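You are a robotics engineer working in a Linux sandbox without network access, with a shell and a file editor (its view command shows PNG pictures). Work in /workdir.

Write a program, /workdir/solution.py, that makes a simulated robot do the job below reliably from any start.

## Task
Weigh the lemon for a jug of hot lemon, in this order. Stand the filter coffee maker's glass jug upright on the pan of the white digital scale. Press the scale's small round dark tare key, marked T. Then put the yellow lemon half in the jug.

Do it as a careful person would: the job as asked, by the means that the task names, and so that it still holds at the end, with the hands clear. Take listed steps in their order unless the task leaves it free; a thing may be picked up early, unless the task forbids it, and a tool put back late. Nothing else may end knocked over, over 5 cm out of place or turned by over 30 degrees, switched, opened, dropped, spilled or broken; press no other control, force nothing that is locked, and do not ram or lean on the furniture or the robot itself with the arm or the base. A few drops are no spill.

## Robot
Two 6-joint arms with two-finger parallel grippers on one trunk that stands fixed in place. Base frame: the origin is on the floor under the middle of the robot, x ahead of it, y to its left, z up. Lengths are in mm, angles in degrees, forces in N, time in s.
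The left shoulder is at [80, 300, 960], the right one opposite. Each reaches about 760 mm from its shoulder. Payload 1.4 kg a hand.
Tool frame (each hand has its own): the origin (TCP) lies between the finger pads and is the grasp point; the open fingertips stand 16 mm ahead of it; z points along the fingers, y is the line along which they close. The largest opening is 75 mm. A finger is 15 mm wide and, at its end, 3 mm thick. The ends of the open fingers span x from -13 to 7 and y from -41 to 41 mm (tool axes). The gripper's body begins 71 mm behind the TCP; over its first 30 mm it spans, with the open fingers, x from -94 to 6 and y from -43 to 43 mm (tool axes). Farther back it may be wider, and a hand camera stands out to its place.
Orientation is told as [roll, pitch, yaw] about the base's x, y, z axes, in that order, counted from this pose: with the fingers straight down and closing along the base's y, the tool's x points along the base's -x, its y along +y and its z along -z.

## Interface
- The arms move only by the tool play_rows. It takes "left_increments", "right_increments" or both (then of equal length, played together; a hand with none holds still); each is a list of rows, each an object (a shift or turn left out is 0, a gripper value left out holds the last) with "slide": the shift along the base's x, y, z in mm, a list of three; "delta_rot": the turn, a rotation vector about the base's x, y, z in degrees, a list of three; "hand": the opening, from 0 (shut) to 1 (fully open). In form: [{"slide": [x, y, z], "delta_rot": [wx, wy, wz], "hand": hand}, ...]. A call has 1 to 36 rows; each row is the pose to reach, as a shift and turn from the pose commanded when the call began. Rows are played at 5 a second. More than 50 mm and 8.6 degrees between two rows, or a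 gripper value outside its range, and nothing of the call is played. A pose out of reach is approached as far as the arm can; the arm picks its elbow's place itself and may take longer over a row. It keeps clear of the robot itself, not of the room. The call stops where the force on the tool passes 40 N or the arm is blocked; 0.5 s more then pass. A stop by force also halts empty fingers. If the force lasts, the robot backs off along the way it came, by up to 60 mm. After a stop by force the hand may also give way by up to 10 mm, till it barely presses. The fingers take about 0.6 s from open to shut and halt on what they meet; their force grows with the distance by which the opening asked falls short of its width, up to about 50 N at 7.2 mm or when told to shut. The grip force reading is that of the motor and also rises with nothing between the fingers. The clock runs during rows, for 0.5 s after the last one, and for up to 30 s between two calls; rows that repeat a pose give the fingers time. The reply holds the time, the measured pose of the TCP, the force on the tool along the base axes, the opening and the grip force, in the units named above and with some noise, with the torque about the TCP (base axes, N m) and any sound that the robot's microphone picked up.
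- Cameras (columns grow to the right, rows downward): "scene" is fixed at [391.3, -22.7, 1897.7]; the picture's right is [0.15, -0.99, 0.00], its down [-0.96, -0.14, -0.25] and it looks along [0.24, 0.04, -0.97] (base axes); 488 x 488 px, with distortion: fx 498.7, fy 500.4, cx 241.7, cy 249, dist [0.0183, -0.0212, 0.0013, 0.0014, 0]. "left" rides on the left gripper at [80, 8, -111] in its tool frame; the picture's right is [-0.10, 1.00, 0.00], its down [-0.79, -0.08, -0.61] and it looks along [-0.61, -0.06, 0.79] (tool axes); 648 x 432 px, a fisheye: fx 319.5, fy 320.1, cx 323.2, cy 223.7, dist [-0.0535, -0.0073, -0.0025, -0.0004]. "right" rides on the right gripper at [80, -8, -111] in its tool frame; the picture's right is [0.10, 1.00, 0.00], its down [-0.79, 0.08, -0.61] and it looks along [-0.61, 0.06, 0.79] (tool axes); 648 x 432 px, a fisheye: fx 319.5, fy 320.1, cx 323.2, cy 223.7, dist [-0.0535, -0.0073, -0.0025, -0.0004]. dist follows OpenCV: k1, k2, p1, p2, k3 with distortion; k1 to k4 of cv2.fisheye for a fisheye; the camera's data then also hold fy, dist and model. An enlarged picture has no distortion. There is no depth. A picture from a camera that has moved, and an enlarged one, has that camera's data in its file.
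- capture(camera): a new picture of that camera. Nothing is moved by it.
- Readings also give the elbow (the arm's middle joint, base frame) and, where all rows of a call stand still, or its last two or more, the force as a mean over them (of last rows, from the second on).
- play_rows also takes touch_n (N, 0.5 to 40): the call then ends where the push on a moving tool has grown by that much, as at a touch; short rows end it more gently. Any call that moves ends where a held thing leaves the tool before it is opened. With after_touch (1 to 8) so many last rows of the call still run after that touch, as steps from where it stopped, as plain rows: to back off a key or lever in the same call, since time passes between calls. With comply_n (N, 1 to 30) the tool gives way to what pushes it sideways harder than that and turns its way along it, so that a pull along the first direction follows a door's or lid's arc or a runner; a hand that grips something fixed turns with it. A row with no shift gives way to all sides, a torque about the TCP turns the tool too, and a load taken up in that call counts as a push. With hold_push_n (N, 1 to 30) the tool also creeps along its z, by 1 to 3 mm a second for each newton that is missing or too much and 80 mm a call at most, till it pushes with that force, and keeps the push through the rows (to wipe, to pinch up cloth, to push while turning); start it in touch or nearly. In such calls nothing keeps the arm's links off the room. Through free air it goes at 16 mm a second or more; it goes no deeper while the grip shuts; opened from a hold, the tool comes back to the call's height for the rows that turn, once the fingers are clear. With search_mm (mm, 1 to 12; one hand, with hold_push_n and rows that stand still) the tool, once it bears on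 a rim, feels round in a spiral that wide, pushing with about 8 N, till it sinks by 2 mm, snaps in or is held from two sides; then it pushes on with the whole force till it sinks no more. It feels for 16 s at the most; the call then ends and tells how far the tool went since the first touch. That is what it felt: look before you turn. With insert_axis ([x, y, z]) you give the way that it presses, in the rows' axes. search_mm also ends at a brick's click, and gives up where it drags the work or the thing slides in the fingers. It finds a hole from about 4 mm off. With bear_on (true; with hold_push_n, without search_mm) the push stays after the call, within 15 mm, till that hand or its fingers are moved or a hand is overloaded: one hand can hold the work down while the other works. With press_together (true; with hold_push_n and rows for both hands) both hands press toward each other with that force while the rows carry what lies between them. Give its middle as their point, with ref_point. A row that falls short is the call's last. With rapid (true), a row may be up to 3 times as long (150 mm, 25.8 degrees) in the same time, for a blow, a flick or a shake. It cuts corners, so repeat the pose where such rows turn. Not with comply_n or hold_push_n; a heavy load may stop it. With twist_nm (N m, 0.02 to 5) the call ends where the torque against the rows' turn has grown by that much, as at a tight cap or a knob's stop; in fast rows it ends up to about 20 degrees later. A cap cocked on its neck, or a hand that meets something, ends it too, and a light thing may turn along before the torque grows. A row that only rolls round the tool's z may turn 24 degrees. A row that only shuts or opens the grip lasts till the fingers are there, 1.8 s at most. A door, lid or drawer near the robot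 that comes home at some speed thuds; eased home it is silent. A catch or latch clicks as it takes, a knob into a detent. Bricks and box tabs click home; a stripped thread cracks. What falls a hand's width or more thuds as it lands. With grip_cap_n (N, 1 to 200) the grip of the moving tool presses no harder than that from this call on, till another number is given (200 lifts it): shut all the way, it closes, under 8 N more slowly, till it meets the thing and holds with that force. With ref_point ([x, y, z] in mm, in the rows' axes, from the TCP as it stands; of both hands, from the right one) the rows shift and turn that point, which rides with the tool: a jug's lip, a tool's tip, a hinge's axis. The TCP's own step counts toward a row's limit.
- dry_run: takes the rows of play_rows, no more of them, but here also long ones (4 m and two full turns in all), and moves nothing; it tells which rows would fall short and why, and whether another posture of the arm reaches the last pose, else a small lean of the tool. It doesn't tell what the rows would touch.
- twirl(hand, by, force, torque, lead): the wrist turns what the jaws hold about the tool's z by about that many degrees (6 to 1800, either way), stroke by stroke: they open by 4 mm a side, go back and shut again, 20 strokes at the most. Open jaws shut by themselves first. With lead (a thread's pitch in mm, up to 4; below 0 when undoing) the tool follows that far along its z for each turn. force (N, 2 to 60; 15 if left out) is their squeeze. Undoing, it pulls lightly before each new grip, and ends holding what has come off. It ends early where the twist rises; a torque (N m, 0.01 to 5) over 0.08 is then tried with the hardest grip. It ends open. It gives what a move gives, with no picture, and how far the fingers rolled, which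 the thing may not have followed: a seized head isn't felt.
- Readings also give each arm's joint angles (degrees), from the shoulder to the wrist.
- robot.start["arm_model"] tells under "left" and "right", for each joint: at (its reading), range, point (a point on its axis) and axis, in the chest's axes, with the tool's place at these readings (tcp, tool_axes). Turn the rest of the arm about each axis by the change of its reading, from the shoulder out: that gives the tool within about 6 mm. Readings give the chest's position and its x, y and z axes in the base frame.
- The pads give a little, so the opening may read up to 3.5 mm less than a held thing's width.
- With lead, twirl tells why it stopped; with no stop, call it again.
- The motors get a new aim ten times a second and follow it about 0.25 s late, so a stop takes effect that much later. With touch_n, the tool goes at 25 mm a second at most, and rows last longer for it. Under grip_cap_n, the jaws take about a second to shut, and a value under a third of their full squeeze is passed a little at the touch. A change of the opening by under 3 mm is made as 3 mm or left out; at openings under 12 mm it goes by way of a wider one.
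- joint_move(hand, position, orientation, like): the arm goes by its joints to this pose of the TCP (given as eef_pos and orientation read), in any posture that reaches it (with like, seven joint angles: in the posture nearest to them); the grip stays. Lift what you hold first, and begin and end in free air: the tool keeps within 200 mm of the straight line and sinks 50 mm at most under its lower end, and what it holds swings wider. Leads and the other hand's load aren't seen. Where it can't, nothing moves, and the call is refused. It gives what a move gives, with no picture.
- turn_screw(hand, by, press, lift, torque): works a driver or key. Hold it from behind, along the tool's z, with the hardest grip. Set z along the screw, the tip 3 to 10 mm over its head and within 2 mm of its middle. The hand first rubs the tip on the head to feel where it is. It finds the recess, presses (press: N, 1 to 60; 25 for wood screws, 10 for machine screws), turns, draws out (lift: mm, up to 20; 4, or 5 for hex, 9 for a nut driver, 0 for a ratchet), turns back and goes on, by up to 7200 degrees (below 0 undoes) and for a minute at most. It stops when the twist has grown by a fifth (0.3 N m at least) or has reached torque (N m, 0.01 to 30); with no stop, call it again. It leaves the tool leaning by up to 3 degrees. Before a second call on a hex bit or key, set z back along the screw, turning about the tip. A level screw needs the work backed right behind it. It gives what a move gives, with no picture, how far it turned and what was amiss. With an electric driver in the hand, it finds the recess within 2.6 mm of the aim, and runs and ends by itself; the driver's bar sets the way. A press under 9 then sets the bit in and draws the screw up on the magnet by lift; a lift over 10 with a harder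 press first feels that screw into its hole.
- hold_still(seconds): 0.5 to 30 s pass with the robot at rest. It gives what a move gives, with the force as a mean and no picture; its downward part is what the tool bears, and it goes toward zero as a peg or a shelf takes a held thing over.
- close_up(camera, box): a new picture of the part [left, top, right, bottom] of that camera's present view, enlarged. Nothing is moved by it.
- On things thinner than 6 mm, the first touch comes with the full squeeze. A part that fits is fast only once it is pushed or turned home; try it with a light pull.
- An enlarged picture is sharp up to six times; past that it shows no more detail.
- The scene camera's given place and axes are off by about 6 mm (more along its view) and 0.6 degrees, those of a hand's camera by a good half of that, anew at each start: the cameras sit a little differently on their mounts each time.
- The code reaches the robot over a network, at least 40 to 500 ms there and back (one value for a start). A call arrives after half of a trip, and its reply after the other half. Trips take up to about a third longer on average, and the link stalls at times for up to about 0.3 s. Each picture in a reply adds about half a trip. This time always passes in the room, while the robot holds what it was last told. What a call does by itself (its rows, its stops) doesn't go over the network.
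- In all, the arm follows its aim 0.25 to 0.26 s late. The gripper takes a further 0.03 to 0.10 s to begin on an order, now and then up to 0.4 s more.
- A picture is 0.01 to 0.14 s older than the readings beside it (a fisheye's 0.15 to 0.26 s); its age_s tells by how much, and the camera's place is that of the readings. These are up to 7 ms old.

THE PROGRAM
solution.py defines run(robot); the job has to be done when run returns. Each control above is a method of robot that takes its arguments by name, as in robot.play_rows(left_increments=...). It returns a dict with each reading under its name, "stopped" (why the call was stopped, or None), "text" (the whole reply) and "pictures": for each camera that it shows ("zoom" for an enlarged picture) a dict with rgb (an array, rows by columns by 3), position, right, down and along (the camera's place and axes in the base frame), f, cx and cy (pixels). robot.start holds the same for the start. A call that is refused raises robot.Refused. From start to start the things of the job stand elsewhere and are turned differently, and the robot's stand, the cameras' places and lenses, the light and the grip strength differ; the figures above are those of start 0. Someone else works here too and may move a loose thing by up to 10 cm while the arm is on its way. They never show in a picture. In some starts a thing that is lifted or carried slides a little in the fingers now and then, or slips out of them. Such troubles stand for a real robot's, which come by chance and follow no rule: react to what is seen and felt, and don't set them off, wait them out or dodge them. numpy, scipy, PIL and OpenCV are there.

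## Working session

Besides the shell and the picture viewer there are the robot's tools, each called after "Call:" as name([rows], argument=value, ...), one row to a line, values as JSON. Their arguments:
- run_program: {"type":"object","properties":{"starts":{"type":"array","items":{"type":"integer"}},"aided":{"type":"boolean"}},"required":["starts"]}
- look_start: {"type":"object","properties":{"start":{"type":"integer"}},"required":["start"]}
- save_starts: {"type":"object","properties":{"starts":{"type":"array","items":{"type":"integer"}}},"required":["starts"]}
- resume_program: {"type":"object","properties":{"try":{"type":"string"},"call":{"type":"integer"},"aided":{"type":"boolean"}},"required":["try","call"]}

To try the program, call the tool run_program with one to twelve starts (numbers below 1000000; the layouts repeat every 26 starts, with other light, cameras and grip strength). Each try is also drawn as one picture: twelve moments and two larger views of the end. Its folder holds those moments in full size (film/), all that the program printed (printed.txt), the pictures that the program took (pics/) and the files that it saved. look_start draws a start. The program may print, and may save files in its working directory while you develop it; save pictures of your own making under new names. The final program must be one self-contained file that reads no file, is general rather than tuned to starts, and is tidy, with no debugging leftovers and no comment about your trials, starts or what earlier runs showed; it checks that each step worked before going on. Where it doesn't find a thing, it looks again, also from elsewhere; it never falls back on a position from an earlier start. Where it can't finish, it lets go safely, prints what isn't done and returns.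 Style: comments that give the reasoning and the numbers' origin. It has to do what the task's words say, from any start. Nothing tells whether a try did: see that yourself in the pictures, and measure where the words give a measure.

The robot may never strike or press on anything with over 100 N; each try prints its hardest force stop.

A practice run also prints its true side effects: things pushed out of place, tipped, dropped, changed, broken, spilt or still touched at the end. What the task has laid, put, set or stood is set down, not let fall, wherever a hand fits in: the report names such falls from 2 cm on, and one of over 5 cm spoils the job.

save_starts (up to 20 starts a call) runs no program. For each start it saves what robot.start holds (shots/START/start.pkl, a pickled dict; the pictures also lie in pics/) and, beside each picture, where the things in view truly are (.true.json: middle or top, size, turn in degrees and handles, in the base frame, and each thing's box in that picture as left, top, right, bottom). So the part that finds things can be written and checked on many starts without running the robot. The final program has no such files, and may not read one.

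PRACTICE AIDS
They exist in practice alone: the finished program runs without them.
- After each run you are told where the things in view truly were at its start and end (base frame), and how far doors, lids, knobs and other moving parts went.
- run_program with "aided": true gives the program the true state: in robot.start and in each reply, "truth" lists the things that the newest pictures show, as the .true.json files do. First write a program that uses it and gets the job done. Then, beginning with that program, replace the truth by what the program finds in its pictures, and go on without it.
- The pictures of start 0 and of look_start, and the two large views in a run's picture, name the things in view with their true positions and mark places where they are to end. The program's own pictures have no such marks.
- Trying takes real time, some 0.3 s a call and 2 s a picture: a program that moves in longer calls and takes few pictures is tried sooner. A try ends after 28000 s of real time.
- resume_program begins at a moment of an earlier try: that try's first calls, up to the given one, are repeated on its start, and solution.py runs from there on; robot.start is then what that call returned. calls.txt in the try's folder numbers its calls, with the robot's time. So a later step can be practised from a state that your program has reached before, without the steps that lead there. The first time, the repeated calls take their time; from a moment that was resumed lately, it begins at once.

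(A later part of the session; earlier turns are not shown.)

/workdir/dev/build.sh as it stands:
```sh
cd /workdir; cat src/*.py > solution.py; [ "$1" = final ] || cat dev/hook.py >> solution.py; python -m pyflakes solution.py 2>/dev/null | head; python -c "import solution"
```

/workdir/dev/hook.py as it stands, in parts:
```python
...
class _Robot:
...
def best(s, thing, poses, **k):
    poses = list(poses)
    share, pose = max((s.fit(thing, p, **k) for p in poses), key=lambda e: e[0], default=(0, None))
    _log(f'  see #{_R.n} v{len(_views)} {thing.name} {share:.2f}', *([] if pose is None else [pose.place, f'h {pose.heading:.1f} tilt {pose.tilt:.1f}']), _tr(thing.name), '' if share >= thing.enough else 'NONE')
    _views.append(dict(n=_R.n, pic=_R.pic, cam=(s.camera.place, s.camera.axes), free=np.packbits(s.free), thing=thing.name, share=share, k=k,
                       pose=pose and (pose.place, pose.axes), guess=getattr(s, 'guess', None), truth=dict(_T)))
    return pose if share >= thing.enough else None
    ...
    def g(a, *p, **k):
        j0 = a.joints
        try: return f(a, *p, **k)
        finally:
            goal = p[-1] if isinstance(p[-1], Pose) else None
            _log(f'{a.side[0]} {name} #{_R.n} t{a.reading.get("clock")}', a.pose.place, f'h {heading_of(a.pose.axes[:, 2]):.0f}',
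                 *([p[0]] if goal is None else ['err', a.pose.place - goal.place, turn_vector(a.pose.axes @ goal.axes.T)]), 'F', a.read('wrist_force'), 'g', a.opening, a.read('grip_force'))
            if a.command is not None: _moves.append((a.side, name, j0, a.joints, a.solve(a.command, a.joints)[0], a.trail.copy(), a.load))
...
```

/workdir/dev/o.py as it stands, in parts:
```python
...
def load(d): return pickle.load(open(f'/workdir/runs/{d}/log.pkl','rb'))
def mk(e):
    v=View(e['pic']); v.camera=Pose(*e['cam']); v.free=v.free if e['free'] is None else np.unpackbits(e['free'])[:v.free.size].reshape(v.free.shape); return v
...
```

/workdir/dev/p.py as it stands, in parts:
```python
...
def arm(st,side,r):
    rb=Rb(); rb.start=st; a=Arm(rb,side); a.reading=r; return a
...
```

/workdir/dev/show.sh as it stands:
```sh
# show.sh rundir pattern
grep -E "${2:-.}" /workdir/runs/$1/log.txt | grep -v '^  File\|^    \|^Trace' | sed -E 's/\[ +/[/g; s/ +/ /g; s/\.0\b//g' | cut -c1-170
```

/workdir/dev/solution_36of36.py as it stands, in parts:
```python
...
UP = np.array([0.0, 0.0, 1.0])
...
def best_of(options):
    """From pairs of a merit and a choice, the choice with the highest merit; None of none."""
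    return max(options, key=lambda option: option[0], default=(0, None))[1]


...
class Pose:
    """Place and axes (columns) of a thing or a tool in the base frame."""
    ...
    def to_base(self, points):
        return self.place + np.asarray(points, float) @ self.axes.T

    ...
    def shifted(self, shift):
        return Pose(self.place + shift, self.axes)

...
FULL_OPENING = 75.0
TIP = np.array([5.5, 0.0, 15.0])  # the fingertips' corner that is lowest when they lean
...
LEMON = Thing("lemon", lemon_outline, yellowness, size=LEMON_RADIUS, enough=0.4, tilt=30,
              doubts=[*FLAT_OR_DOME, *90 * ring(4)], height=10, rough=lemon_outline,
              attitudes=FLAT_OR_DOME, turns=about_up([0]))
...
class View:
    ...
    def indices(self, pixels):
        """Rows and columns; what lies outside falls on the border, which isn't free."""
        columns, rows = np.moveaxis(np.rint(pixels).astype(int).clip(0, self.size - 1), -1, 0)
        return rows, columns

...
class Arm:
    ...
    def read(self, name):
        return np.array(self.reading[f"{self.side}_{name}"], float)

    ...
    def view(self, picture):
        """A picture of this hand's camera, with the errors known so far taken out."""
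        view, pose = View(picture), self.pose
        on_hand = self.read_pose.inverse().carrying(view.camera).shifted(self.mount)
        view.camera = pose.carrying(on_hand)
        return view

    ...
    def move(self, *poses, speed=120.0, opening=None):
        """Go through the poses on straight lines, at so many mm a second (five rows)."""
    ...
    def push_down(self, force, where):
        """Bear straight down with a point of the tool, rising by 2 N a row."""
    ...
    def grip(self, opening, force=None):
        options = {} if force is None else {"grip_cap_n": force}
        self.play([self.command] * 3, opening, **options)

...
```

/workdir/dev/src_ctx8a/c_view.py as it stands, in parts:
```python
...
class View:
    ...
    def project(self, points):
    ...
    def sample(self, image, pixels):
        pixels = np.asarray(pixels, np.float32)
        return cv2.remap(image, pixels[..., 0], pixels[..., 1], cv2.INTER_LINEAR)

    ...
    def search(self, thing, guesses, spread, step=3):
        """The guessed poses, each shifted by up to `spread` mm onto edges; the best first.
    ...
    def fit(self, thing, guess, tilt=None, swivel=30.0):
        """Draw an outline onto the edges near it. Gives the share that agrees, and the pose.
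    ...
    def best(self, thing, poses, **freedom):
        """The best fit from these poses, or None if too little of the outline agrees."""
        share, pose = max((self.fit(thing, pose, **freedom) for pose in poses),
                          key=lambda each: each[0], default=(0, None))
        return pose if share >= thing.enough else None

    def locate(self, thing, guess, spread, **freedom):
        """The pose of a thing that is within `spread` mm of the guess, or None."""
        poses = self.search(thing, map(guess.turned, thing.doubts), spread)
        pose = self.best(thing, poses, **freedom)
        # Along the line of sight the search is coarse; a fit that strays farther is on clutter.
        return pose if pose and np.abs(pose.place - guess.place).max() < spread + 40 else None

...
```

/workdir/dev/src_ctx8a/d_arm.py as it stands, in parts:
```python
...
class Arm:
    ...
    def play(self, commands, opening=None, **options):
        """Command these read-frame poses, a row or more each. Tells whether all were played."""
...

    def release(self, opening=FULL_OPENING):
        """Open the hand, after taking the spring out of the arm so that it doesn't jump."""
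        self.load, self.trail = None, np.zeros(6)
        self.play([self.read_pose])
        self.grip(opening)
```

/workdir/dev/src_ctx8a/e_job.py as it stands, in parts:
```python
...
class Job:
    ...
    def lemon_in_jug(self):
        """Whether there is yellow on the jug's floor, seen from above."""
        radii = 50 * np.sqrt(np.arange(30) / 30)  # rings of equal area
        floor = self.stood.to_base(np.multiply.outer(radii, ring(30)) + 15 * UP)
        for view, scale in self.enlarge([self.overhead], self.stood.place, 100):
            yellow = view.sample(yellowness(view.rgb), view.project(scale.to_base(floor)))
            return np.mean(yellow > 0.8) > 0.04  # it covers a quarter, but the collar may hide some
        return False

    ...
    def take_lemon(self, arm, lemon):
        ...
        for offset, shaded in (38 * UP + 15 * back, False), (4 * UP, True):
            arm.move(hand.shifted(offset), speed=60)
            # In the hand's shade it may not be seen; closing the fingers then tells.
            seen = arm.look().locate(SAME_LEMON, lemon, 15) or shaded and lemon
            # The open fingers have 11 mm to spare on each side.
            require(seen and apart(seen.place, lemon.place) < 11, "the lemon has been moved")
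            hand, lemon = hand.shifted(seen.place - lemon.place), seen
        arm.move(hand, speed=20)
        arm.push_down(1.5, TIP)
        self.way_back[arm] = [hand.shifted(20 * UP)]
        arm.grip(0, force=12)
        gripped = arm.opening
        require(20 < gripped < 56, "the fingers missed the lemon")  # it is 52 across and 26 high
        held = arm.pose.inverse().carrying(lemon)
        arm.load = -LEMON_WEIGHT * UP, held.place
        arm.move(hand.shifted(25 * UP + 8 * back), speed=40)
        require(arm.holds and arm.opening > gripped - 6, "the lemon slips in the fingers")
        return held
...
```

```bash
cd /workdir && sh dev/show.sh 035_start13377 '.' | awk '/INJUG/{c++} c>=1' | grep -v 'scale\|go_by' | cut -c1-150 | head -62
```

```text
 INJUG False 68 true [643, -416, 803] -110 tilt 0
r move #69 t100.5 [400.5 -300.2 968.6] h -0 err [0.5 -0.2 -1.4] [0.1 0.1 -0.1] F [-2.9 0.7 -1.1] g 74.8 0.1
 see #70 v33 lemon 0.90 [648.6 -416.2 792.5] h 2 tilt 3.6 true [643, -416, 803] -110 tilt 0 
r move #71 t104.9 [583.2 -402.8 889.3] h -11 err [-0.2 0.5 -0.3] [-0.1 0.1 -0.1] F [-4.3 1.7 -0.3] g 74.8 0
 see #72 v34 lemon 0.89 [644.1 -418.4 794.5] h 6.2 tilt 1.2 true [643, -416, 803] -110 tilt 0 
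r move #73 t108.6 [625.5 -414.5 847.4] h -11 err [-0.9 0.3 -0. ] [0.3 -0. 0.1] F [-7.4 1.8 0.4] g 74.8 0
 see #74 v35 lemon 0.84 [643.5 -418.2 794.1] h 11 tilt 0.8 true [643, -416, 803] -110 tilt 0 
r move #75 t111 [641.9 -416.8 815. ] h -11 err [1.5 0.7 2. ] [-0.2 -0.2 0.2] F [-5.7 1.2 0.9] g 74.8 0
 see #76 v36 lemon 0.80 [644.5 -415.6 793.4] h 0.9 tilt 0.7 true [643, -416, 803] -110 tilt 0 
r move #77 t112.6 [641.1 -415.9 810.3] h -12 err [-0.3 -0.9 2. ] [-0.2 -0.1 -0. ] F [3.2 -2. 4.6] g 74.8 0.1
r push_down #78 t113.6 [640.7 -416.1 809.9] h -11 1.5 F [4.8 -0.6 4.1] g 74.8 0.1
r grip #79 t119.6 [640.1 -420.5 809.6] h -13 0 F [-2.5 -1.3 3.9] g 59.6 9
SETBACK the fingers missed the lemon
r move #80 t121.4 [641.6 -413.9 827.2] h -11 err [0.2 1.1 -1.1] [0.1 0.1 0.4] F [-5.8 1.7 0.4] g 39.5 3.6
r move #81 t123.4 [645.1 -414.8 825.3] h -11 err [3.5 -0.9 5.1] [-0.1 -1.1 0. ] F [-2. 0.8 2.9] g 37.2 11.9
r move #82 t124.9 [649. -415.6 824.9] h -11 err [7.4 -1.7 11.7] [-0.4 -2.2 0.1] F [2.4 -0.4 4.8] g 37.1 11.9
r grip #83 t126.1 [649. -415.6 825. ] h -11 0 F [3.1 0.3 5.5] g 37.1 12.3
r move #84 t127.3 [653.2 -416.7 825.4] h -11 err [4.2 -1.1 7.4] [-0.4 -1.3 0.1] F [2.3 0. 4. ] g 37.1 12.2
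r grip #86 t129.9 [653.6 -417.6 826.5] h -11 75 F [-0.7 -0.7 0.8] g 75 0
r move #87 t132.2 [603.2 -407.7 885.8] h -11 err [-1.4 0.3 -3.2] [0. 0.5 -0.1] F [7.9 -0.9 0.8] g 75 0.1
r move #88 t136 [400.5 -300.6 971. ] h -0 err [0.5 -0.6 1. ] [-0. -0.1 -0.4] F [2.7 -1. 1.7] g 75 0
 INJUG False 93 true [656, -418, 803] -111 tilt 0
r move #94 t141.1 [400.4 -299.7 970.7] h 0 err [0.4 0.3 0.7] [0. -0.2 0.1] F [0.4 0.6 2. ] g 75 0
 see #95 v40 lemon 0.91 [661.9 -418.6 792.1] h 1.6 tilt 2.4 true [656, -418, 803] -111 tilt 0 
r move #96 t145.4 [596.5 -406.1 889.5] h -11 err [-0.2 -0.4 -0.1] [-0.2 -0.1 -0.2] F [-5.2 2.2 0. ] g 75 0.1
 see #97 v41 lemon 0.85 [654.9 -420.9 795.4] h 5.7 tilt 0.8 true [656, -418, 803] -111 tilt 0 
r move #98 t148.8 [636. -416.4 848.6] h -11 err [0.1 0.7 0.5] [0.4 -0.3 -0. ] F [-6.5 2.4 -0.2] g 75 0
 see #99 v42 lemon 0.83 [656. -420.3 794.5] h 9.4 tilt 0.9 true [656, -418, 803] -111 tilt 0 
r move #100 t151.2 [652.4 -419.4 813.6] h -12 err [0.7 0. 0.4] [-0.2 -0. 0.1] F [-6. 2.1 0.7] g 75 0
 see #101 v43 lemon 0.78 [658.1 -417.5 793.9] h 9.2 tilt 0.6 true [656, -418, 803] -111 tilt 0 
r move #102 t152.7 [654.9 -418.5 811. ] h -11 err [1.1 -1.9 2.4] [-0.1 -0.1 0.1] F [-6.8 0.5 0.9] g 75 0
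r push_down #103 t153.8 [654.6 -418.4 809.7] h -12 1.5 F [2.3 -0.9 3.3] g 74.9 0
r grip #104 t157.4 [653.8 -424.5 810.1] h -13 0 F [4. -2.5 4.4] g 50.3 8.9
 STOP stopped in row 6 (right hand): the held thing left the tool; the commanded pose is now the measured one
SETBACK stopped in row 6 (right hand): the held thing left the tool; the commanded pose is now the measured one
r move #105 t159.3 [644.4 -414.8 830.6] h -12 err [-1.5 0.2 -3. ] [0.1 0.3 -0.1] F [1.5 -0.1 -1.3] g 40.9 0
r grip #107 t161.7 [644.8 -415.8 830.8] h -12 75 F [-1.1 1.1 0.4] g 74.6 0
r move #108 t163.9 [594.5 -404.8 889.1] h -11 err [-0.1 0.7 -3.1] [0.1 0.4 0.2] F [5.9 -1.3 0. ] g 74.6 0
r move #109 t167.6 [399.9 -300. 970.8] h -0 err [-0.1 0. 0.8] [-0.1 -0.1 -0.3] F [3.4 -1.1 1.3] g 74.6 0
 INJUG False 114 true [643, -415, 803] -111 tilt 0
r move #115 t172.6 [399.6 -300.4 968.2] h 0 err [-0.4 -0.4 -1.8] [0. 0.3 0. ] F [-2.8 0.2 -1.2] g 74.6 0
 see #116 v47 lemon 0.90 [645. -415.4 794. ] h 1.5 tilt 0.3 true [643, -415, 803] -111 tilt 0 
r move #117 t176.9 [579.3 -403.2 889.1] h -12 err [-0.5 -0.7 -0.5] [-0.2 0.2 -0.3] F [-4.8 1.3 -0.9] g 74.6 0.2
 see #118 v48 lemon 0.88 [639.7 -417.2 796.2] h -16.8 tilt 65.6 true [643, -415, 803] -111 tilt 0 
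r move #119 t180.5 [621.2 -413.1 825.7] h -11 err [-0.7 0.5 -0.4] [0.3 -0.3 -0. ] F [-6.6 2.1 -0.6] g 74.6 0
 see #120 v49 lemon 0.64 [639.4 -416.5 794.6] h -28.6 tilt 58.1 true [643, -415, 803] -111 tilt 0 
r move #121 t182.9 [637.4 -415.2 809. ] h -12 err [1.1 0.7 18.6] [-0.3 -0.5 0.2] F [-11.9 0.7 7.3] g 74.5 0
 see #122 v50 lemon 0.58 [641.6 -414.8 792.3] h -42.8 tilt 53.1 true [643, -415, 803] -111 tilt 0 
r move #123 t185.5 [643.2 -415.3 808.9] h -11 err [4.7 -1.1 24.7] [-0.3 -1.5 0. ] F [-7.2 0.7 9.3] g 74.5 0
r push_down #124 t186.5 [642.8 -415.3 809.6] h -11 1.5 F [4.7 -1.4 4.5] g 74.6 0.1
r grip #125 t192.5 [642.4 -419.1 809.6] h -12 0 F [1.4 -2.5 5.5] g 62.9 8.2
SETBACK the fingers missed the lemon
r move #126 t194.3 [642.4 -420.5 810.8] h -13 err [3.9 -6.3 6.6] [-0.9 -0.8 -0.5] F [-9.9 1.2 2. ] g 49.8 13
r move #127 t195.5 [642.8 -420. 810.3] h -13 err [0.4 0.5 6.5] [-0. -0.1 0.1] F [-1.6 0.5 4.9] g 48.7 7.3
r move #128 t197.2 [643.1 -419.7 809.8] h -13 err [0.7 0.8 13. ] [-0. -0.2 0.2] F [4.4 -1.7 8.6] g 48.7 7.5
r grip #129 t198.4 [642.9 -420.1 809.9] h -13 0 F [2.9 -0.5 7.9] g 48.7 7.3
r move #130 t199.6 [642.9 -419.9 810.3] h -13 err [0. 0.2 7.4] [0. -0. 0.1] F [2.6 -1.1 6.3] g 48.7 7.6
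r grip #132 t201.8 [643.1 -420.5 811.4] h -13 75 F [0.2 -0.2 0.9] g 74.8 0
r move #133 t204 [595.3 -410. 872.9] h -13 err [-1.7 -0.1 -3. ] [0. 0.4 0. ] F [5.5 -1.7 -0.6] g 74.8 0
r move #134 t207.8 [400.3 -299.8 970.6] h -0 err [0.3 0.2 0.6] [-0. 0. -0.] F [3.2 -0.6 1.2] g 74.8 0
 INJUG False 139 true [641, -421, 803] -113 tilt 0
r move #140 t213 [400.6 -300.2 970.9] h 0 err [0.6 -0.2 0.9] [0.2 -0.3 -0.1] F [3.2 -1.3 2. ] g 74.8 0.1
```

```bash
cd /workdir && tail -22 dev/hook.py | cut -c1-200 | head -22; cat > dev/yel.py <<'E'
import sys,glob,json,numpy as np
sys.path.insert(0,'/workdir')
from PIL import Image
def yellowness(rgb):
    red, green, blue = np.moveaxis(rgb, 2, 0)
    return (green - blue - 0.5 * np.abs(red - green)) / 40
rows={0:[],1:[]}
for d in sorted(glob.glob('/workdir/runs/03[1-4]_*')):
    zs=sorted(glob.glob(d+'/pics/*_zoom.png'))
    for z in zs:
        j=json.load(open(z[:-4]+'.json')); pos=np.array(j['position'])
        if pos[2]<1400: continue
        rgb=np.asarray(Image.open(z).convert('RGB'),np.float32)
        f=j.get('f',j.get('fx'))
        ray=np.array([ (rgb.shape[1]/2-j['cx'])/f,(rgb.shape[0]/2-j['cy'])/f,1])
        w=ray@np.array([j['right'],j['down'],j['along']]); depth=(pos[2]-823)/-w[2]
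        s=depth/f
        if rgb.shape[1]*s<140: continue
        r,c=np.indices(rgb.shape[:2]); m=np.hypot(r-rgb.shape[0]/2,c-rgb.shape[1]/2)*s<62
        y=yellowness(rgb); rel=40*y/(rgb[...,1]+10)
        a=lambda k:(k&m).sum()*s*s/(np.pi*2500)
        rows[int(z==zs[-2])].append([a(y>.8),a(y>.65),a(y>.5),a(rel>.5),a(rel>.4),a(rel>.3)])
np.set_printoptions(precision=3,suppress=True)
print('y>.8 y>.65 y>.5 rel>.5 rel>.4 rel>.3')
print('empty max',len(rows[0]),np.max(rows[0],0)); print('full min',len(rows[1]),np.min(rows[1],0))
E
python3 dev/yel.py
```

```text
def drop(s, a, h):
    if _INJ['left'] > 0: _INJ['left'] -= 1; _INJ['armed'] = True
    return _drop(s, a, h)
Job.drop_lemon = drop
_carry = Job.carry_jug
def carry(s, a, h):
    _INJ['carrying'] = True
    try: return _carry(s, a, h)
    finally: _INJ['carrying'] = False
Job.carry_jug = carry
_si = Setback.__init__
def si(s, *a): _log('SETBACK', *a); _si(s, *a)
Setback.__init__ = si
_run = run
def run(robot):
    global _R
    _R = _Robot(robot); _INJ['rng'] = np.random.default_rng(int(abs(robot.start['left_eef_pos'][0] * 1000 + robot.start['right_eef_pos'][1] * 77)))
    try: _run(_R)
    except Exception as e:
        _log(traceback.format_exc()); print('EXC', repr(e)[:200])
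    finally:
        pickle.dump(({k: v for k, v in robot.start.items() if k != 'pictures'}, _views, _moves), open('log.pkl', 'wb'))
y>.8 y>.65 y>.5 rel>.5 rel>.4 rel>.3
empty max 78 [0.005 0.11  0.24  0.    0.001 0.004]
full min 48 [0.048 0.06  0.105 0.032 0.041 0.094]
```

```bash
cd /workdir && sed -i 's/rows\[int(z==zs\[-2\])\].append(.*/n=np.pi*2500\/s\/s; srt=np.sort(rel[m])[::-1]; rows[int(z==zs[-2])].append([srt[int(k*n)] for k in (.01,.02,.03,.04,.06)])/; s/^print(.y>.8.*/print("critical rel at share .01 .02 .03 .04 .06")/; s/03\[1-4\]/0[23][0-9]/' dev/yel.py && cat >> dev/yel.py <<'E'
print('empty top',np.sort(np.array(rows[0])[:,1])[-8:]); print('full low',np.sort(np.array(rows[1])[:,1])[:8])
E
sed -i 's/0\[23\]\[0-9\]/03[1-5]/' dev/yel.py; python3 dev/yel.py; cat dev/o.py | head -24; for r in 027 028 029 030 031 035; do grep -h "see .* lemon" runs/${r}_*/log.txt 2>/dev/null| grep -v NONE | sed -E 's/.*tilt ([0-9.]+) true.*tilt ([0-9.]+).*/\1 \2/' | awk -v r=$r '{n++; d=$1-$2; if(d>30||d<-30){b++; s=s" "int($1)"/"$2}; if($2>8&&$2<172) l++} END{print r,n,"bad",b,"leaning",l,s}'; done
```

```text
critical rel at share .01 .02 .03 .04 .06
empty max 82 [0.243 0.221 0.208 0.201 0.192]
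full min 49 [0.612 0.602 0.521 0.412 0.352]
empty top [0.206 0.207 0.207 0.207 0.217 0.218 0.219 0.221]
full low [0.602 0.622 0.622 0.626 0.628 0.63  0.633 0.634]
# overlay montage: o.py rundir [view indices...]
exec(open('/workdir/dev/p.py').read())
TH=dict(jug=JUG,scale=SCALE,lemon=LEMON,fingers=FINGERS)
def load(d): return pickle.load(open(f'/workdir/runs/{d}/log.pkl','rb'))
def mk(e):
    v=View(e['pic']); v.camera=Pose(*e['cam']); v.free=v.free if e['free'] is None else np.unpackbits(e['free'])[:v.free.size].reshape(v.free.shape); return v
def tile(e,i,w=324,h=250,pose=None):
    v=mk(e); th=TH.get(e['thing'],SCALE); P=pose or (e['pose'] and Pose(*e['pose']))
    if P is None: im=cv2.resize(v.rgb.astype(np.uint8),(w,h))
    elif e['thing']=='digits': im=cv2.resize(draw(v,th,P),(w,h))
    else:
        px=v.edges(th.outline,P)[1].clip(0,v.size); k=min(w/(np.ptp(px[:,0])+40),h/(np.ptp(px[:,1])+40),3)
        im=crop(draw(v,th,P,k=k),(px.min(0)+px.max(0))/2*k,w,h)
    if v.camera.axes[2,1]>0 and P is not None: im=im[::-1,::-1].copy()
    cv2.putText(im,f"{i} {e['thing']} {e['share']:.2f}",(3,14),0,.5,(0,255,255),1); return im
if __name__=='__main__' and len(sys.argv)>1 and sys.argv[0].endswith('/o.py'):
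    ims=[]
    for a in sys.argv[1:]:
        if 'start' in a: st,V,M=load(a)
        elif a=='all': ims+=[tile(e,i) for i,e in enumerate(V)]
        else: ims.append(tile(V[int(a)],int(a)))
    mont(ims,min(len(ims),5))
027  bad  leaning  
028  bad  leaning  
029 30 bad  leaning  
030 86 bad  leaning 12 
031 69 bad  leaning  
035 16 bad 3 leaning   65/0 58/0 53/0
```

```bash
cd /workdir && cat > /tmp/e.py <<'E'
import re
def edit(f,a,b):
    s=open(f).read(); assert s.count(a)==1,(f,a,s.count(a)); open(f,'w').write(s.replace(a,b))
edit('src/e_job.py','''            yellow = view.sample(yellowness(view.rgb), view.project(scale.to_base(floor)))
            return np.mean(yellow > 0.8) > 0.04  # it covers a quarter, but the collar may hide some
''','''            colours = view.sample(view.rgb, view.project(scale.to_base(floor)))
            # Brought to one brightness, the lemon gives over 1.5 and the cream collar about 0.5.
            yellow = yellowness(colours * 100 / (colours[..., 1:2] + 10)) > 1
            return np.mean(yellow) > 0.02  # it covers a quarter, but the collar may hide most
''')
edit('src/e_job.py','''        arm.push_down(1.5, TIP)
        self.way_back''','''        # Touch the worktop and ease off it: its friction would stall so light a grip.
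        arm.push_down(1.5, TIP)
        arm.move(arm.pose.shifted(1.5 * UP))
        self.way_back''')
edit('src/c_view.py','''        """The best fit from these poses, or None if too little of the outline agrees."""
        share, pose = max((self.fit(thing, pose, **freedom) for pose in poses),
                          key=lambda each: each[0], default=(0, None))
        return pose if share >= thing.enough else None
''','''        """The best fit from these poses, or None if too little of the outline agrees.

        A half ball shows the same outline in two attitudes; the steep one is the less likely.
        """
        fits = [self.fit(thing, pose, **freedom) for pose in poses]
        return best_of((share - 0.1 * np.sin(np.radians(pose.tilt)) ** 4, pose)
                       for share, pose in fits if share >= thing.enough)
''')
edit('dev/hook.py','''key=lambda e: e[0], default=(0, None))''','''key=lambda e: (e[0] >= thing.enough, e[0] - 0.1 * np.sin(np.radians(e[1].tilt)) ** 4), default=(0, None))''')
E
python3 /tmp/e.py && sh dev/build.sh final && cat > dev/amb.py <<'E'
import sys; sys.argv=['x']
exec(open('/workdir/dev/o.py').read())
import glob
n=0
for d in sorted(glob.glob('/workdir/runs/03[015]_*')+glob.glob('/workdir/runs/029_*')):
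    st,V,M=load(d.split('/')[-1]); prev=None
    for i,e in enumerate(V):
        if e['thing']!='lemon' or not e.get('guess') or e['guess'][2]!=50: continue
        v=mk(e); g=Pose(*e['guess'][:2]); n+=1
        fits=[v.fit(LEMON,p) for p in v.search(LEMON,map(g.turned,LEMON.doubts),50)]
        old=max(fits,key=lambda f:f[0]); new=v.locate(LEMON,g,50); t=e['truth']['lemon half']['tilt']
        if abs(old[1].tilt-new.tilt)>3 or abs(new.tilt-t)>12: print(d[-14:],i,'true',t,'old %.0f new %.0f'%(old[1].tilt,new.tilt),[(round(s,2),round(p.tilt)) for s,p in fits])
print(n)
E
python3 dev/amb.py
```

```text
035_start13377 48 true 0 old 66 new 1 [(np.float64(0.86), 1), (np.float64(0.88), 66), (np.float64(0.55), 104), (np.float64(0.53), 157), (np.float64(0.42), 78), (np.float64(0.35), 72)]
54
```

```bash
cd /workdir && sh dev/build.sh && echo built
```

```text
built
```

Call:
run_program(starts=[13377,60606,232,77003,220,233], aided=true)

```text
start 13377: the program ran to its end; ended at 198 s after 133 calls; force stops 0; side effects: none; picture: runs/036_start13377/film.png
truly, at the start (base frame, mm): coffee jug middle [740.0, 251.0, 892.0], turned -168.0 degrees; kitchen scale pan top [678.0, -129.0, 808.0], turned -90.0 degrees; kitchen scale tare button middle [574.0, -184.0, 809.0], slid to -0.0 (shut 0.0, open 2.0); lemon half middle [643.0, -416.0, 803.0], turned -110.0 degrees; kitchen scale middle [660.0, -129.0, 799.0], turned -90.0 degrees; corner cupboard second drawer middle [643.0, -250.0, 678.0], slid to 0.0 (shut 0.0, open 266.0); coffee maker switch middle [714.0, 336.0, 814.0], turned to 0.0 degrees (shut 0.0, open 50.0); corner cupboard first drawer middle [643.0, 150.0, 678.0], slid to 0.0 (shut 0.0, open 266.0); coffee filter cone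 middle [764.0, 256.0, 1023.0], turned -148.0 degrees; filter coffee maker middle [789.0, 216.0, 944.0], turned -148.0 degrees
truly, at the end (base frame, mm): coffee jug middle [659.0, -113.0, 872.0], turned 146.0 degrees; kitchen scale pan top [678.0, -129.0, 808.0], turned -90.0 degrees; kitchen scale tare button middle [574.0, -184.0, 809.0], slid to -0.0 (shut 0.0, open 2.0); lemon half middle [678.0, -128.0, 825.0], turned -65.0 degrees; coffee filter cone middle [764.0, 256.0, 1023.0], turned -148.0 degrees; coffee maker switch middle [714.0, 336.0, 814.0], turned to 0.0 degrees (shut 0.0, open 50.0); kitchen scale middle [660.0, -129.0, 799.0], turned -90.0 degrees; corner cupboard first drawer middle [643.0, 150.0, 678.0], slid to 0.0 (shut 0.0, open 266.0); filter coffee maker middle [789.0, 216.0, 944.0], turned -148.0 degrees; corner cupboard second drawer middle [643.0, -250.0, 678.0], slid to 0.0 (shut 0.0, open 266.0); mug middle [783.0, 247.0, 1228.0], turned -170.0 degrees; mug middle [783.0, 132.0, 1228.0], turned -170.0 degrees
truly, parts that move: kitchen scale tare button slides from 0 (shut) to 2 (open) mm: -0 at the start, -0 to 2 on the way, -0 at the end; corner cupboard second drawer slides from 0 (shut) to 266 (open) mm: 0 at the start, 0 to 0 on the way, 0 at the end; coffee maker switch turns from 0 (shut) to 50 (open) degrees: 0 at the start, 0 to 0 on the way, 0 at the end; corner cupboard first drawer slides from 0 (shut) to 266 (open) mm: 0 at the start, 0 to 0 on the way, 0 at the end
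Setback in putting the lemon in the jug: stopped in row 11 (right hand): the held thing left the tool; the commanded pose is now the measured one
Setback in putting the lemon in the jug: the lemon has been moved
Done: the jug stands on the tared scale, with the lemon in it.

start 60606: the program ran to its end; ended at 175 s after 119 calls; force stops 0; side effects: none; picture: runs/036_start60606/film.png
truly, at the start (base frame, mm): coffee jug middle [740.0, 251.0, 892.0], turned -168.0 degrees; kitchen scale pan top [678.0, -48.0, 808.0], turned -90.0 degrees; kitchen scale tare button middle [574.0, -103.0, 809.0], slid to -0.0 (shut 0.0, open 2.0); lemon half middle [717.0, -300.0, 803.0], turned 47.0 degrees; corner cupboard second drawer middle [643.0, -250.0, 678.0], slid to 0.0 (shut 0.0, open 266.0); coffee maker switch middle [714.0, 336.0, 814.0], turned to 0.0 degrees (shut 0.0, open 50.0); corner cupboard first drawer middle [643.0, 150.0, 678.0], slid to 0.0 (shut 0.0, open 266.0); kitchen scale middle [660.0, -48.0, 799.0], turned -90.0 degrees; coffee filter cone middle [764.0, 256.0, 1023.0], turned -148.0 degrees; filter coffee maker middle [789.0, 216.0, 944.0], turned -148.0 degrees
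truly, at the end (base frame, mm): coffee jug middle [662.0, -34.0, 872.0], turned 153.0 degrees; kitchen scale pan top [678.0, -48.0, 808.0], turned -90.0 degrees; kitchen scale tare button middle [574.0, -103.0, 809.0], slid to -0.0 (shut 0.0, open 2.0); lemon half middle [684.0, -44.0, 825.0], turned 69.0 degrees; coffee maker switch middle [714.0, 336.0, 814.0], turned to 0.0 degrees (shut 0.0, open 50.0); coffee filter cone middle [764.0, 256.0, 1023.0], turned -148.0 degrees; corner cupboard first drawer middle [643.0, 150.0, 678.0], slid to 0.0 (shut 0.0, open 266.0); filter coffee maker middle [789.0, 216.0, 944.0], turned -148.0 degrees; corner cupboard second drawer middle [643.0, -250.0, 678.0], slid to 0.0 (shut 0.0, open 266.0); kitchen scale middle [660.0, -48.0, 799.0], turned -90.0 degrees; mug middle [783.0, 247.0, 1228.0], turned -170.0 degrees; mug middle [783.0, 132.0, 1228.0], turned -170.0 degrees
truly, parts that move: kitchen scale tare button slides from 0 (shut) to 2 (open) mm: -0 at the start, -0 to 2 on the way, -0 at the end; corner cupboard second drawer slides from 0 (shut) to 266 (open) mm: 0 at the start, 0 to 0 on the way, 0 at the end; coffee maker switch turns from 0 (shut) to 50 (open) degrees: 0 at the start, 0 to 0 on the way, 0 at the end; corner cupboard first drawer slides from 0 (shut) to 266 (open) mm: 0 at the start, 0 to 0 on the way, 0 at the end
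Done: the jug stands on the tared scale, with the lemon in it.

start 232: the program ran to its end; ended at 172 s after 101 calls; force stops 0; side effects: none; picture: runs/036_start232/film.png
truly, at the start (base frame, mm): coffee jug middle [740.0, 251.0, 892.0], turned -168.0 degrees; kitchen scale pan top [635.0, -100.0, 808.0], turned -90.0 degrees; kitchen scale tare button middle [531.0, -155.0, 809.0], slid to -0.0 (shut 0.0, open 2.0); lemon half middle [551.0, -233.0, 803.0], turned 108.0 degrees; kitchen scale middle [617.0, -100.0, 799.0], turned -90.0 degrees; corner cupboard second drawer middle [643.0, -250.0, 678.0], slid to 0.0 (shut 0.0, open 266.0); coffee maker switch middle [714.0, 336.0, 814.0], turned to 0.0 degrees (shut 0.0, open 50.0); corner cupboard first drawer middle [643.0, 150.0, 678.0], slid to 0.0 (shut 0.0, open 266.0); coffee filter cone middle [764.0, 256.0, 1023.0], turned -148.0 degrees; filter coffee maker middle [789.0, 216.0, 944.0], turned -148.0 degrees
truly, at the end (base frame, mm): coffee jug middle [622.0, -89.0, 872.0], turned 146.0 degrees; kitchen scale pan top [635.0, -100.0, 808.0], turned -90.0 degrees; kitchen scale tare button middle [531.0, -155.0, 809.0], slid to -0.0 (shut 0.0, open 2.0); lemon half middle [640.0, -103.0, 825.0], turned 119.0 degrees; coffee filter cone middle [764.0, 256.0, 1023.0], turned -148.0 degrees; coffee maker switch middle [714.0, 336.0, 814.0], turned to 0.0 degrees (shut 0.0, open 50.0); kitchen scale middle [617.0, -100.0, 799.0], turned -90.0 degrees; corner cupboard first drawer middle [643.0, 150.0, 678.0], slid to 0.0 (shut 0.0, open 266.0); filter coffee maker middle [789.0, 216.0, 944.0], turned -148.0 degrees; corner cupboard second drawer middle [643.0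, -250.0, 678.0], slid to 0.0 (shut 0.0, open 266.0); mug middle [783.0, 247.0, 1228.0], turned -170.0 degrees; mug middle [783.0, 132.0, 1228.0], turned -170.0 degrees
truly, parts that move: kitchen scale tare button slides from 0 (shut) to 2 (open) mm: -0 at the start, -0 to 1 on the way, -0 at the end; corner cupboard second drawer slides from 0 (shut) to 266 (open) mm: 0 at the start, 0 to 0 on the way, 0 at the end; coffee maker switch turns from 0 (shut) to 50 (open) degrees: 0 at the start, 0 to 0 on the way, 0 at the end; corner cupboard first drawer slides from 0 (shut) to 266 (open) mm: 0 at the start, 0 to 0 on the way, 0 at the end
Done: the jug stands on the tared scale, with the lemon in it.

start 77003: the program ran to its end; ended at 231 s after 151 calls; force stops 0; side effects: none; picture: runs/036_start77003/film.png
truly, at the start (base frame, mm): coffee jug middle [740.0, 201.0, 892.0], turned -168.0 degrees; kitchen scale pan top [678.0, -235.0, 808.0], turned -90.0 degrees; kitchen scale tare button middle [574.0, -290.0, 809.0], slid to -0.0 (shut 0.0, open 2.0); lemon half middle [661.0, -430.0, 803.0], turned -59.0 degrees; kitchen scale middle [660.0, -235.0, 799.0], turned -90.0 degrees; corner cupboard second drawer middle [643.0, -300.0, 678.0], slid to 0.0 (shut 0.0, open 266.0); coffee maker switch middle [714.0, 286.0, 814.0], turned to 0.0 degrees (shut 0.0, open 50.0); corner cupboard first drawer middle [643.0, 100.0, 678.0], slid to 0.0 (shut 0.0, open 266.0); coffee filter cone middle [764.0, 206.0, 1023.0], turned -148.0 degrees; filter coffee maker middle [789.0, 166.0, 944.0], turned -148.0 degrees
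truly, at the end (base frame, mm): coffee jug middle [650.0, -215.0, 872.0], turned 153.0 degrees; kitchen scale pan top [678.0, -235.0, 808.0], turned -90.0 degrees; kitchen scale tare button middle [574.0, -290.0, 809.0], slid to -0.0 (shut 0.0, open 2.0); lemon half middle [669.0, -227.0, 825.0], turned -31.0 degrees; coffee maker switch middle [714.0, 286.0, 814.0], turned to 0.0 degrees (shut 0.0, open 50.0); kitchen scale middle [660.0, -235.0, 799.0], turned -90.0 degrees; coffee filter cone middle [764.0, 206.0, 1023.0], turned -148.0 degrees; corner cupboard second drawer middle [643.0, -300.0, 678.0], slid to 0.0 (shut 0.0, open 266.0); filter coffee maker middle [789.0, 166.0, 944.0], turned -148.0 degrees; corner cupboard first drawer middle [643.0, 100.0, 678.0], slid to 0.0 (shut 0.0, open 266.0); mug middle [783.0, 197.0, 1228.0], turned -170.0 degrees
truly, parts that move: kitchen scale tare button slides from 0 (shut) to 2 (open) mm: -0 at the start, -0 to 2 on the way, -0 at the end; corner cupboard second drawer slides from 0 (shut) to 266 (open) mm: 0 at the start, 0 to 0 on the way, 0 at the end; coffee maker switch turns from 0 (shut) to 50 (open) degrees: 0 at the start, 0 to 0 on the way, 0 at the end; corner cupboard first drawer slides from 0 (shut) to 266 (open) mm: 0 at the start, 0 to 0 on the way, 0 at the end
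Setback in putting the lemon in the jug: stopped in row 5 (right hand): the held thing left the tool; the commanded pose is now the measured one
Done: the jug stands on the tared scale, with the lemon in it.

start 220: the program ran to its end; ended at 190 s after 108 calls; force stops 0; side effects: none; picture: runs/036_start220/film.png
truly, at the start (base frame, mm): coffee jug middle [690.0, 251.0, 892.0], turned -168.0 degrees; kitchen scale pan top [628.0, -42.0, 808.0], turned -90.0 degrees; kitchen scale tare button middle [524.0, -97.0, 809.0], slid to -0.0 (shut 0.0, open 2.0); lemon half middle [711.0, -194.0, 803.0], turned -110.0 degrees; coffee maker switch middle [664.0, 336.0, 814.0], turned to 0.0 degrees (shut 0.0, open 50.0); corner cupboard second drawer middle [593.0, -250.0, 678.0], slid to 0.0 (shut 0.0, open 266.0); corner cupboard first drawer middle [593.0, 150.0, 678.0], slid to 0.0 (shut 0.0, open 266.0); coffee filter cone middle [714.0, 256.0, 1023.0], turned -148.0 degrees; kitchen scale middle [610.0, -42.0, 799.0], turned -90.0 degrees; filter coffee maker middle [739.0, 216.0, 944.0], turned -148.0 degrees
truly, at the end (base frame, mm): coffee jug middle [610.0, -34.0, 872.0], turned 150.0 degrees; kitchen scale pan top [628.0, -42.0, 808.0], turned -90.0 degrees; kitchen scale tare button middle [524.0, -97.0, 809.0], slid to -0.0 (shut 0.0, open 2.0); lemon half middle [630.0, -47.0, 825.0], turned -139.0 degrees; coffee filter cone middle [714.0, 256.0, 1023.0], turned -148.0 degrees; coffee maker switch middle [664.0, 336.0, 814.0], turned to 0.0 degrees (shut 0.0, open 50.0); filter coffee maker middle [739.0, 216.0, 944.0], turned -148.0 degrees; corner cupboard second drawer middle [593.0, -250.0, 678.0], slid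 to 0.0 (shut 0.0, open 266.0); corner cupboard first drawer middle [593.0, 150.0, 678.0], slid to 0.0 (shut 0.0, open 266.0); kitchen scale middle [610.0, -42.0, 799.0], turned -90.0 degrees; mug middle [733.0, 247.0, 1228.0], turned -170.0 degrees; mug middle [733.0, 132.0, 1228.0], turned -170.0 degrees; mug middle [733.0, 17.0, 1228.0], turned -170.0 degrees
truly, parts that move: kitchen scale tare button slides from 0 (shut) to 2 (open) mm: -0 at the start, -0 to 2 on the way, -0 at the end; coffee maker switch turns from 0 (shut) to 50 (open) degrees: 0 at the start, 0 to 0 on the way, 0 at the end; corner cupboard second drawer slides from 0 (shut) to 266 (open) mm: 0 at the start, 0 to 0 on the way, 0 at the end; corner cupboard first drawer slides from 0 (shut) to 266 (open) mm: 0 at the start, 0 to 0 on the way, 0 at the end
Setback in putting the lemon in the jug: the lemon has been moved
Done: the jug stands on the tared scale, with the lemon in it.

start 233: the program ran to its end; ended at 263 s after 143 calls; force stops 0; side effects: none; picture: runs/036_start233/film.png
truly, at the start (base frame, mm): coffee jug middle [790.0, 201.0, 892.0], turned -168.0 degrees; kitchen scale pan top [728.0, -241.0, 808.0], turned -90.0 degrees; kitchen scale tare button middle [624.0, -296.0, 809.0], slid to -0.0 (shut 0.0, open 2.0); lemon half middle [700.0, -385.0, 803.0], turned -12.0 degrees; kitchen scale middle [710.0, -241.0, 799.0], turned -90.0 degrees; corner cupboard second drawer middle [693.0, -300.0, 678.0], slid to 0.0 (shut 0.0, open 266.0); coffee maker switch middle [764.0, 286.0, 814.0], turned to 0.0 degrees (shut 0.0, open 50.0); corner cupboard first drawer middle [693.0, 100.0, 678.0], slid to 0.0 (shut 0.0, open 266.0);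 coffee filter cone middle [814.0, 206.0, 1023.0], turned -148.0 degrees
truly, at the end (base frame, mm): coffee jug middle [711.0, -228.0, 872.0], turned 149.0 degrees; kitchen scale pan top [728.0, -241.0, 808.0], turned -90.0 degrees; kitchen scale tare button middle [624.0, -296.0, 809.0], slid to -0.0 (shut 0.0, open 2.0); lemon half middle [736.0, -240.0, 825.0], turned 12.0 degrees; coffee maker switch middle [764.0, 286.0, 814.0], turned to 0.0 degrees (shut 0.0, open 50.0); coffee filter cone middle [814.0, 206.0, 1023.0], turned -148.0 degrees; kitchen scale middle [710.0, -241.0, 799.0], turned -90.0 degrees; corner cupboard first drawer middle [693.0, 100.0, 678.0], slid to 0.0 (shut 0.0, open 266.0); filter coffee maker middle [839.0, 166.0, 944.0], turned -148.0 degrees; corner cupboard second drawer middle [693.0, -300.0, 678.0], slid to 0.0 (shut 0.0, open 266.0)
truly, parts that move: kitchen scale tare button slides from 0 (shut) to 2 (open) mm: -0 at the start, -0 to 2 on the way, -0 at the end; corner cupboard second drawer slides from 0 (shut) to 266 (open) mm: 0 at the start, 0 to 0 on the way, 0 at the end; coffee maker switch turns from 0 (shut) to 50 (open) degrees: 0 at the start, 0 to 0 on the way, 0 at the end; corner cupboard first drawer slides from 0 (shut) to 266 (open) mm: 0 at the start, 0 to 0 on the way, 0 at the end
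Setback in standing the jug on the scale: the jug isn't seen where it should be
Done: the jug stands on the tared scale, with the lemon in it.
```

```bash
cd /workdir && for d in runs/036_*; do echo "== $d"; grep -A3 "push_down.* 1.5 " $d/log.txt | grep -v "see\|STOP" | sed -E 's/\[ +/[/g; s/ +/ /g; s/ t[0-9.]+ / /; s/\] \[[^]]*\] F/] F/' | cut -c1-110 | grep -v '^--' | head -8; done 2>/dev/null | head -48; echo; sh dev/show.sh 036_start232 '.' | grep -B5 -A6 "push_down.* 7 " | cut -c1-140
```

```text
== runs/036_start13377
r push_down #78 [642.9 -415.6 809.3] h -11 1.5 F [2.2 -0.6 3.8] g 74.9 0.0
r move #79 [644.1 -415. 813.1] h -11 err [1.2 0.6 2.3] F [7.2 -1.7 -1.7] g 75.0 0.1
r grip #80 [644. -415.4 813.3] h -11 0 F [3.2 -0.6 0.4] g 47.9 9.7
r move #81 [629.6 -415.7 827.3] h -12 err [-3.7 -0.8 -6.3] F [5.4 -1.2 -1.4] g 47.9 9.5
r push_down #114 [567.7 -304.1 808.9] h -1 1.5 F [-4.7 -1.5 4.8] g 75.0 0.0
r move #115 [568.2 -304.7 810.9] h -2 err [0.5 -0.6 0.5] F [1.7 -0.2 -1.2] g 75.0 0.0
r grip #116 [567. -304.4 810.6] h -2 0 F [-0.6 -1.5 -1. ] g 48.4 9.5
r move #117 [558.2 -302.1 828.6] h -1 err [-2.1 0.9 -4. ] F [3.8 0. -2.5] g 48.4 9.6
== runs/036_start220
r push_down #89 [650.4 -175.6 809.1] h 53 1.5 F [4.5 -0.3 4.2] g 74.3 0.1
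r move #90 [650.8 -174.1 811.3] h 53 err [0.4 1.5 0.7] F [2.2 -0.2 -1.1] g 74.5 0.2
r grip #91 [651.1 -174.1 811.2] h 52 0 F [3.2 -0.3 0.1] g 48.3 11.6
r move #92 [641.2 -179.4 824.5] h 53 err [-3.3 0.5 -7.2] F [4.5 0.4 -1.9] g 48.3 11.5
== runs/036_start232
r push_down #82 [548.5 -231.7 809.9] h 8 1.5 F [-2. -0.2 4.1] g 74.9 0.2
r move #83 [549.2 -231.8 811.2] h 8 err [0.7 -0.1 -0.2] F [0.6 1. -2.1] g 74.9 0.0
r grip #84 [548.7 -232. 811.2] h 8 0 F [-0.6 0. 0.3] g 48.6 11.4
r move #85 [538.7 -234.5 830.9] h 8 err [-1.7 -0.7 -2.6] F [4.2 0.9 -1.4] g 48.6 11.1
== runs/036_start233
r push_down #124 [696. -384.1 800.7] h -8 1.5 F [4.2 -0.5 3.5] g 74.9 0.0
r move #125 [694.8 -383.9 802.4] h -8 err [-1.2 0.2 0.2] F [10.3 -2.5 -3.7] g 74.9 0.0
r grip #126 [694. -382.3 802.2] h -8 0 F [2.2 -1.4 -0.3] g 49.0 9.7
r move #127 [689.1 -384.5 823.2] h -8 err [-0.1 0.2 -0.4] F [0.4 0.7 -2.5] g 49.0 10.0
== runs/036_start60606
r push_down #100 [713.9 -299.6 801.3] h -1 1.5 F [2. 0. 4.5] g 74.8 0.0
r move #101 [714.1 -299.4 803. ] h -1 err [0.2 0.2 0.2] F [7.3 -0.6 -1.4] g 74.8 0.1
r grip #102 [713.6 -298. 803.1] h -1 0 F [2.9 -1. 0.1] g 48.9 8.9
r move #103 [701.6 -298.5 817.9] h -0 err [-3.8 0.2 -6.3] F [8.6 1. -1.9] g 48.9 8.6
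== runs/036_start77003
r push_down #109 [658.8 -435.2 821.5] h -12 1.5 F [7.4 -1. 5.4] g 74.9 0.0
r move #110 [659.4 -435.3 827. ] h -12 err [0.6 -0.1 4. ] F [-5.8 1.8 -1.3] g 74.9 0.2
r grip #111 [659.5 -435.3 828.4] h -12 0 F [-1.9 0.6 0.4] g 45.5 10.0
r move #112 [647.6 -431.1 840.8] h -12 err [-1.9 2. -5.4] F [7.2 -1.3 -1.4] g 45.5 9.3
r push_down #132 [646.7 -409.4 821.6] h -11 1.5 F [7.2 -1.6 4.6] g 74.9 0.0
r move #133 [647.4 -409.8 826.5] h -10 err [0.7 -0.4 3.4] F [3.5 0.5 -0.9] g 74.9 0.0
r grip #134 [648.6 -409.8 829. ] h -10 0 F [3.2 0.2 0.1] g 45.2 9.2
r move #135 [633.6 -407.6 839.2] h -11 err [-4. -0.3 -6.9] F [4.3 -1.2 -1.1] g 45.2 9.2

r move #58 t103.4 [524.6 -153. 851.4] h 17 err [-1.7 -0.8 0.3] [0.1 -0. 0.1] F [1. -1. 2.] g 0 41.5
 see #59 v28 scale 0.63 [615.1 -95.4 812.2] h 0.5 tilt 0.5 true [617, -100, 799] -90 tilt 0 
r move #60 t105.9 [524.1 -153.1 835.9] h 17 err [-0.9 -0.5 -0.3] [0.1 -0. 0.1] F [0.1 -0.4 1. ] g 0 42.2
 see #61 v29 scale 0.58 [616.7 -93.7 811.6] h -0.6 tilt 0.2 true [617, -100, 799] -90 tilt 0 
 62 heard: click
r push_down #62 t108.3 [515.4 -155.8 827. ] h 17 7 F [-0.4 -0.7 6.7] g 0 42
r move #63 t110.8 [525.8 -149. 868.6] h 17 err [0.4 0. -1.5] [-0.1 0.1 -0.1] F [1.7 1. -1.7] g 0 41.6
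 see #64 v30 scale 0.65 [616.8 -95.3 813.1] h 0.3 tilt 0.2 true [617, -100, 799] -90 tilt 0 
 digits 65 1
r move #66 t116.1 [478.4 -163.1 929.2] h 17 err [-0.4 0.1 -2.6] [-0.1 0.4 0.2] F [4.2 0.3 -0.5] g 0 41.7
r move #67 t119.2 [400. -299.2 970.6] h 0 err [0. 0.8 0.6] [0. 0. 0.3] F [3.4 1.7 -0.6] g 74.9 0.1
r go_by_joints #68 t120.2 [400.1 -299.5 970.5] h 0 err [0.1 0.5 0.5] [-0.1 0. 0.2] F [-0.3 1.3 -0.6] g 74.9 0
```

```bash
cd /workdir && cat > /tmp/e.py <<'E'
def edit(f,a,b):
    s=open(f).read(); assert s.count(a)==1,(f,a,s.count(a)); open(f,'w').write(s.replace(a,b))
edit('src/e_job.py','''        arm.move(arm.pose.shifted(1.5 * UP))
''','''        arm.relax()
''')
edit('src/d_arm.py','''    def release(self, opening=FULL_OPENING):
        """Open the hand, after taking the spring out of the arm so that it doesn't jump."""
        self.load, self.trail = None, np.zeros(6)
        self.play([self.read_pose])
        self.grip(opening)
''','''    def relax(self):
        """Take the spring out of the arm: it stays where it is, and stops pressing."""
        self.load, self.trail = None, np.zeros(6)
        self.play([self.read_pose])

    def release(self):
        self.relax()  # or the arm would jump as the fingers open
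        self.grip(FULL_OPENING)
''')
E
grep -n "release(" src/*.py; python3 /tmp/e.py; cat > dev/keys.py <<'E'
import sys,glob,re,numpy as np
num=lambda s:np.array(re.findall(r'-?\d+\.?\d*',s),float)
for run in sys.argv[1:]:
  for d in sorted(glob.glob(f'/workdir/runs/{run}_*')):
    L=open(d+'/log.txt').read().split('\n'); o=[]
    for i,l in enumerate(L):
        m=re.match(r'\w push_down #\d+ t\S+ (\[.*?\]) h (\S+) (\d+) F',l)
        if not m: continue
        p=[k for k in L[:i] if ' move ' in k][-1]; sc=[k for k in L[:i] if ' scale ' in k][-1]
        a=num(re.search(r'\[.*?\]',p)[0]); e=num(re.search(r'err (\[.*?\])',p)[1]); h=np.radians(float(m[2])); s=num(m[1])-a
        R=np.array([[np.cos(h),np.sin(h),0],[-np.sin(h),np.cos(h),0],[0,0,1]])
        o.append(f'{m[3]}N {np.round(R@s).astype(int).tolist()}'.replace(', ',','))
    print(d.split('start')[1],*o,end=' | ')
E
python3 dev/keys.py 029 030 031 035 036
```

```text
src/d_arm.py:242:    def release(self, opening=FULL_OPENING):
src/e_job.py:159:                arm.release()
src/e_job.py:309:        arm.release()
16 7N [-3,0,-5] | 17 7N [-6,0,-9] | 18 7N [-3,-1,-5] | 22 7N [-4,0,-9] | 25 7N [-2,0,-4] | 5 7N [-5,0,-8] | 12 7N [-5,0,-7] | 20 7N [-4,0,-6] | 5 7N [-4,0,-6] | 7 7N [-5,1,-6] | 104 7N [-2,0,-5] | 105 7N [-7,1,-8] | 106 7N [-6,0,-8] | 107 7N [-6,0,-7] | 108 7N [-5,0,-8] | 110 7N [-3,0,-6] | 112 7N [-6,-1,-8] | 113 7N [-4,0,-6] | 116 7N [-6,0,-7] | 117 7N [-5,0,-8] | 119 7N [-6,0,-8] | 126 7N [-3,1,-8] | 13377 7N [-4,1,-7] | 13377 7N [-4,1,-8] | 220 7N [-6,0,-8] | 232 7N [-9,0,-9] | 233 7N [-3,0,-7] | 60606 7N [-3,0,-5] | 77003 7N [-5,1,-9] | 
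```

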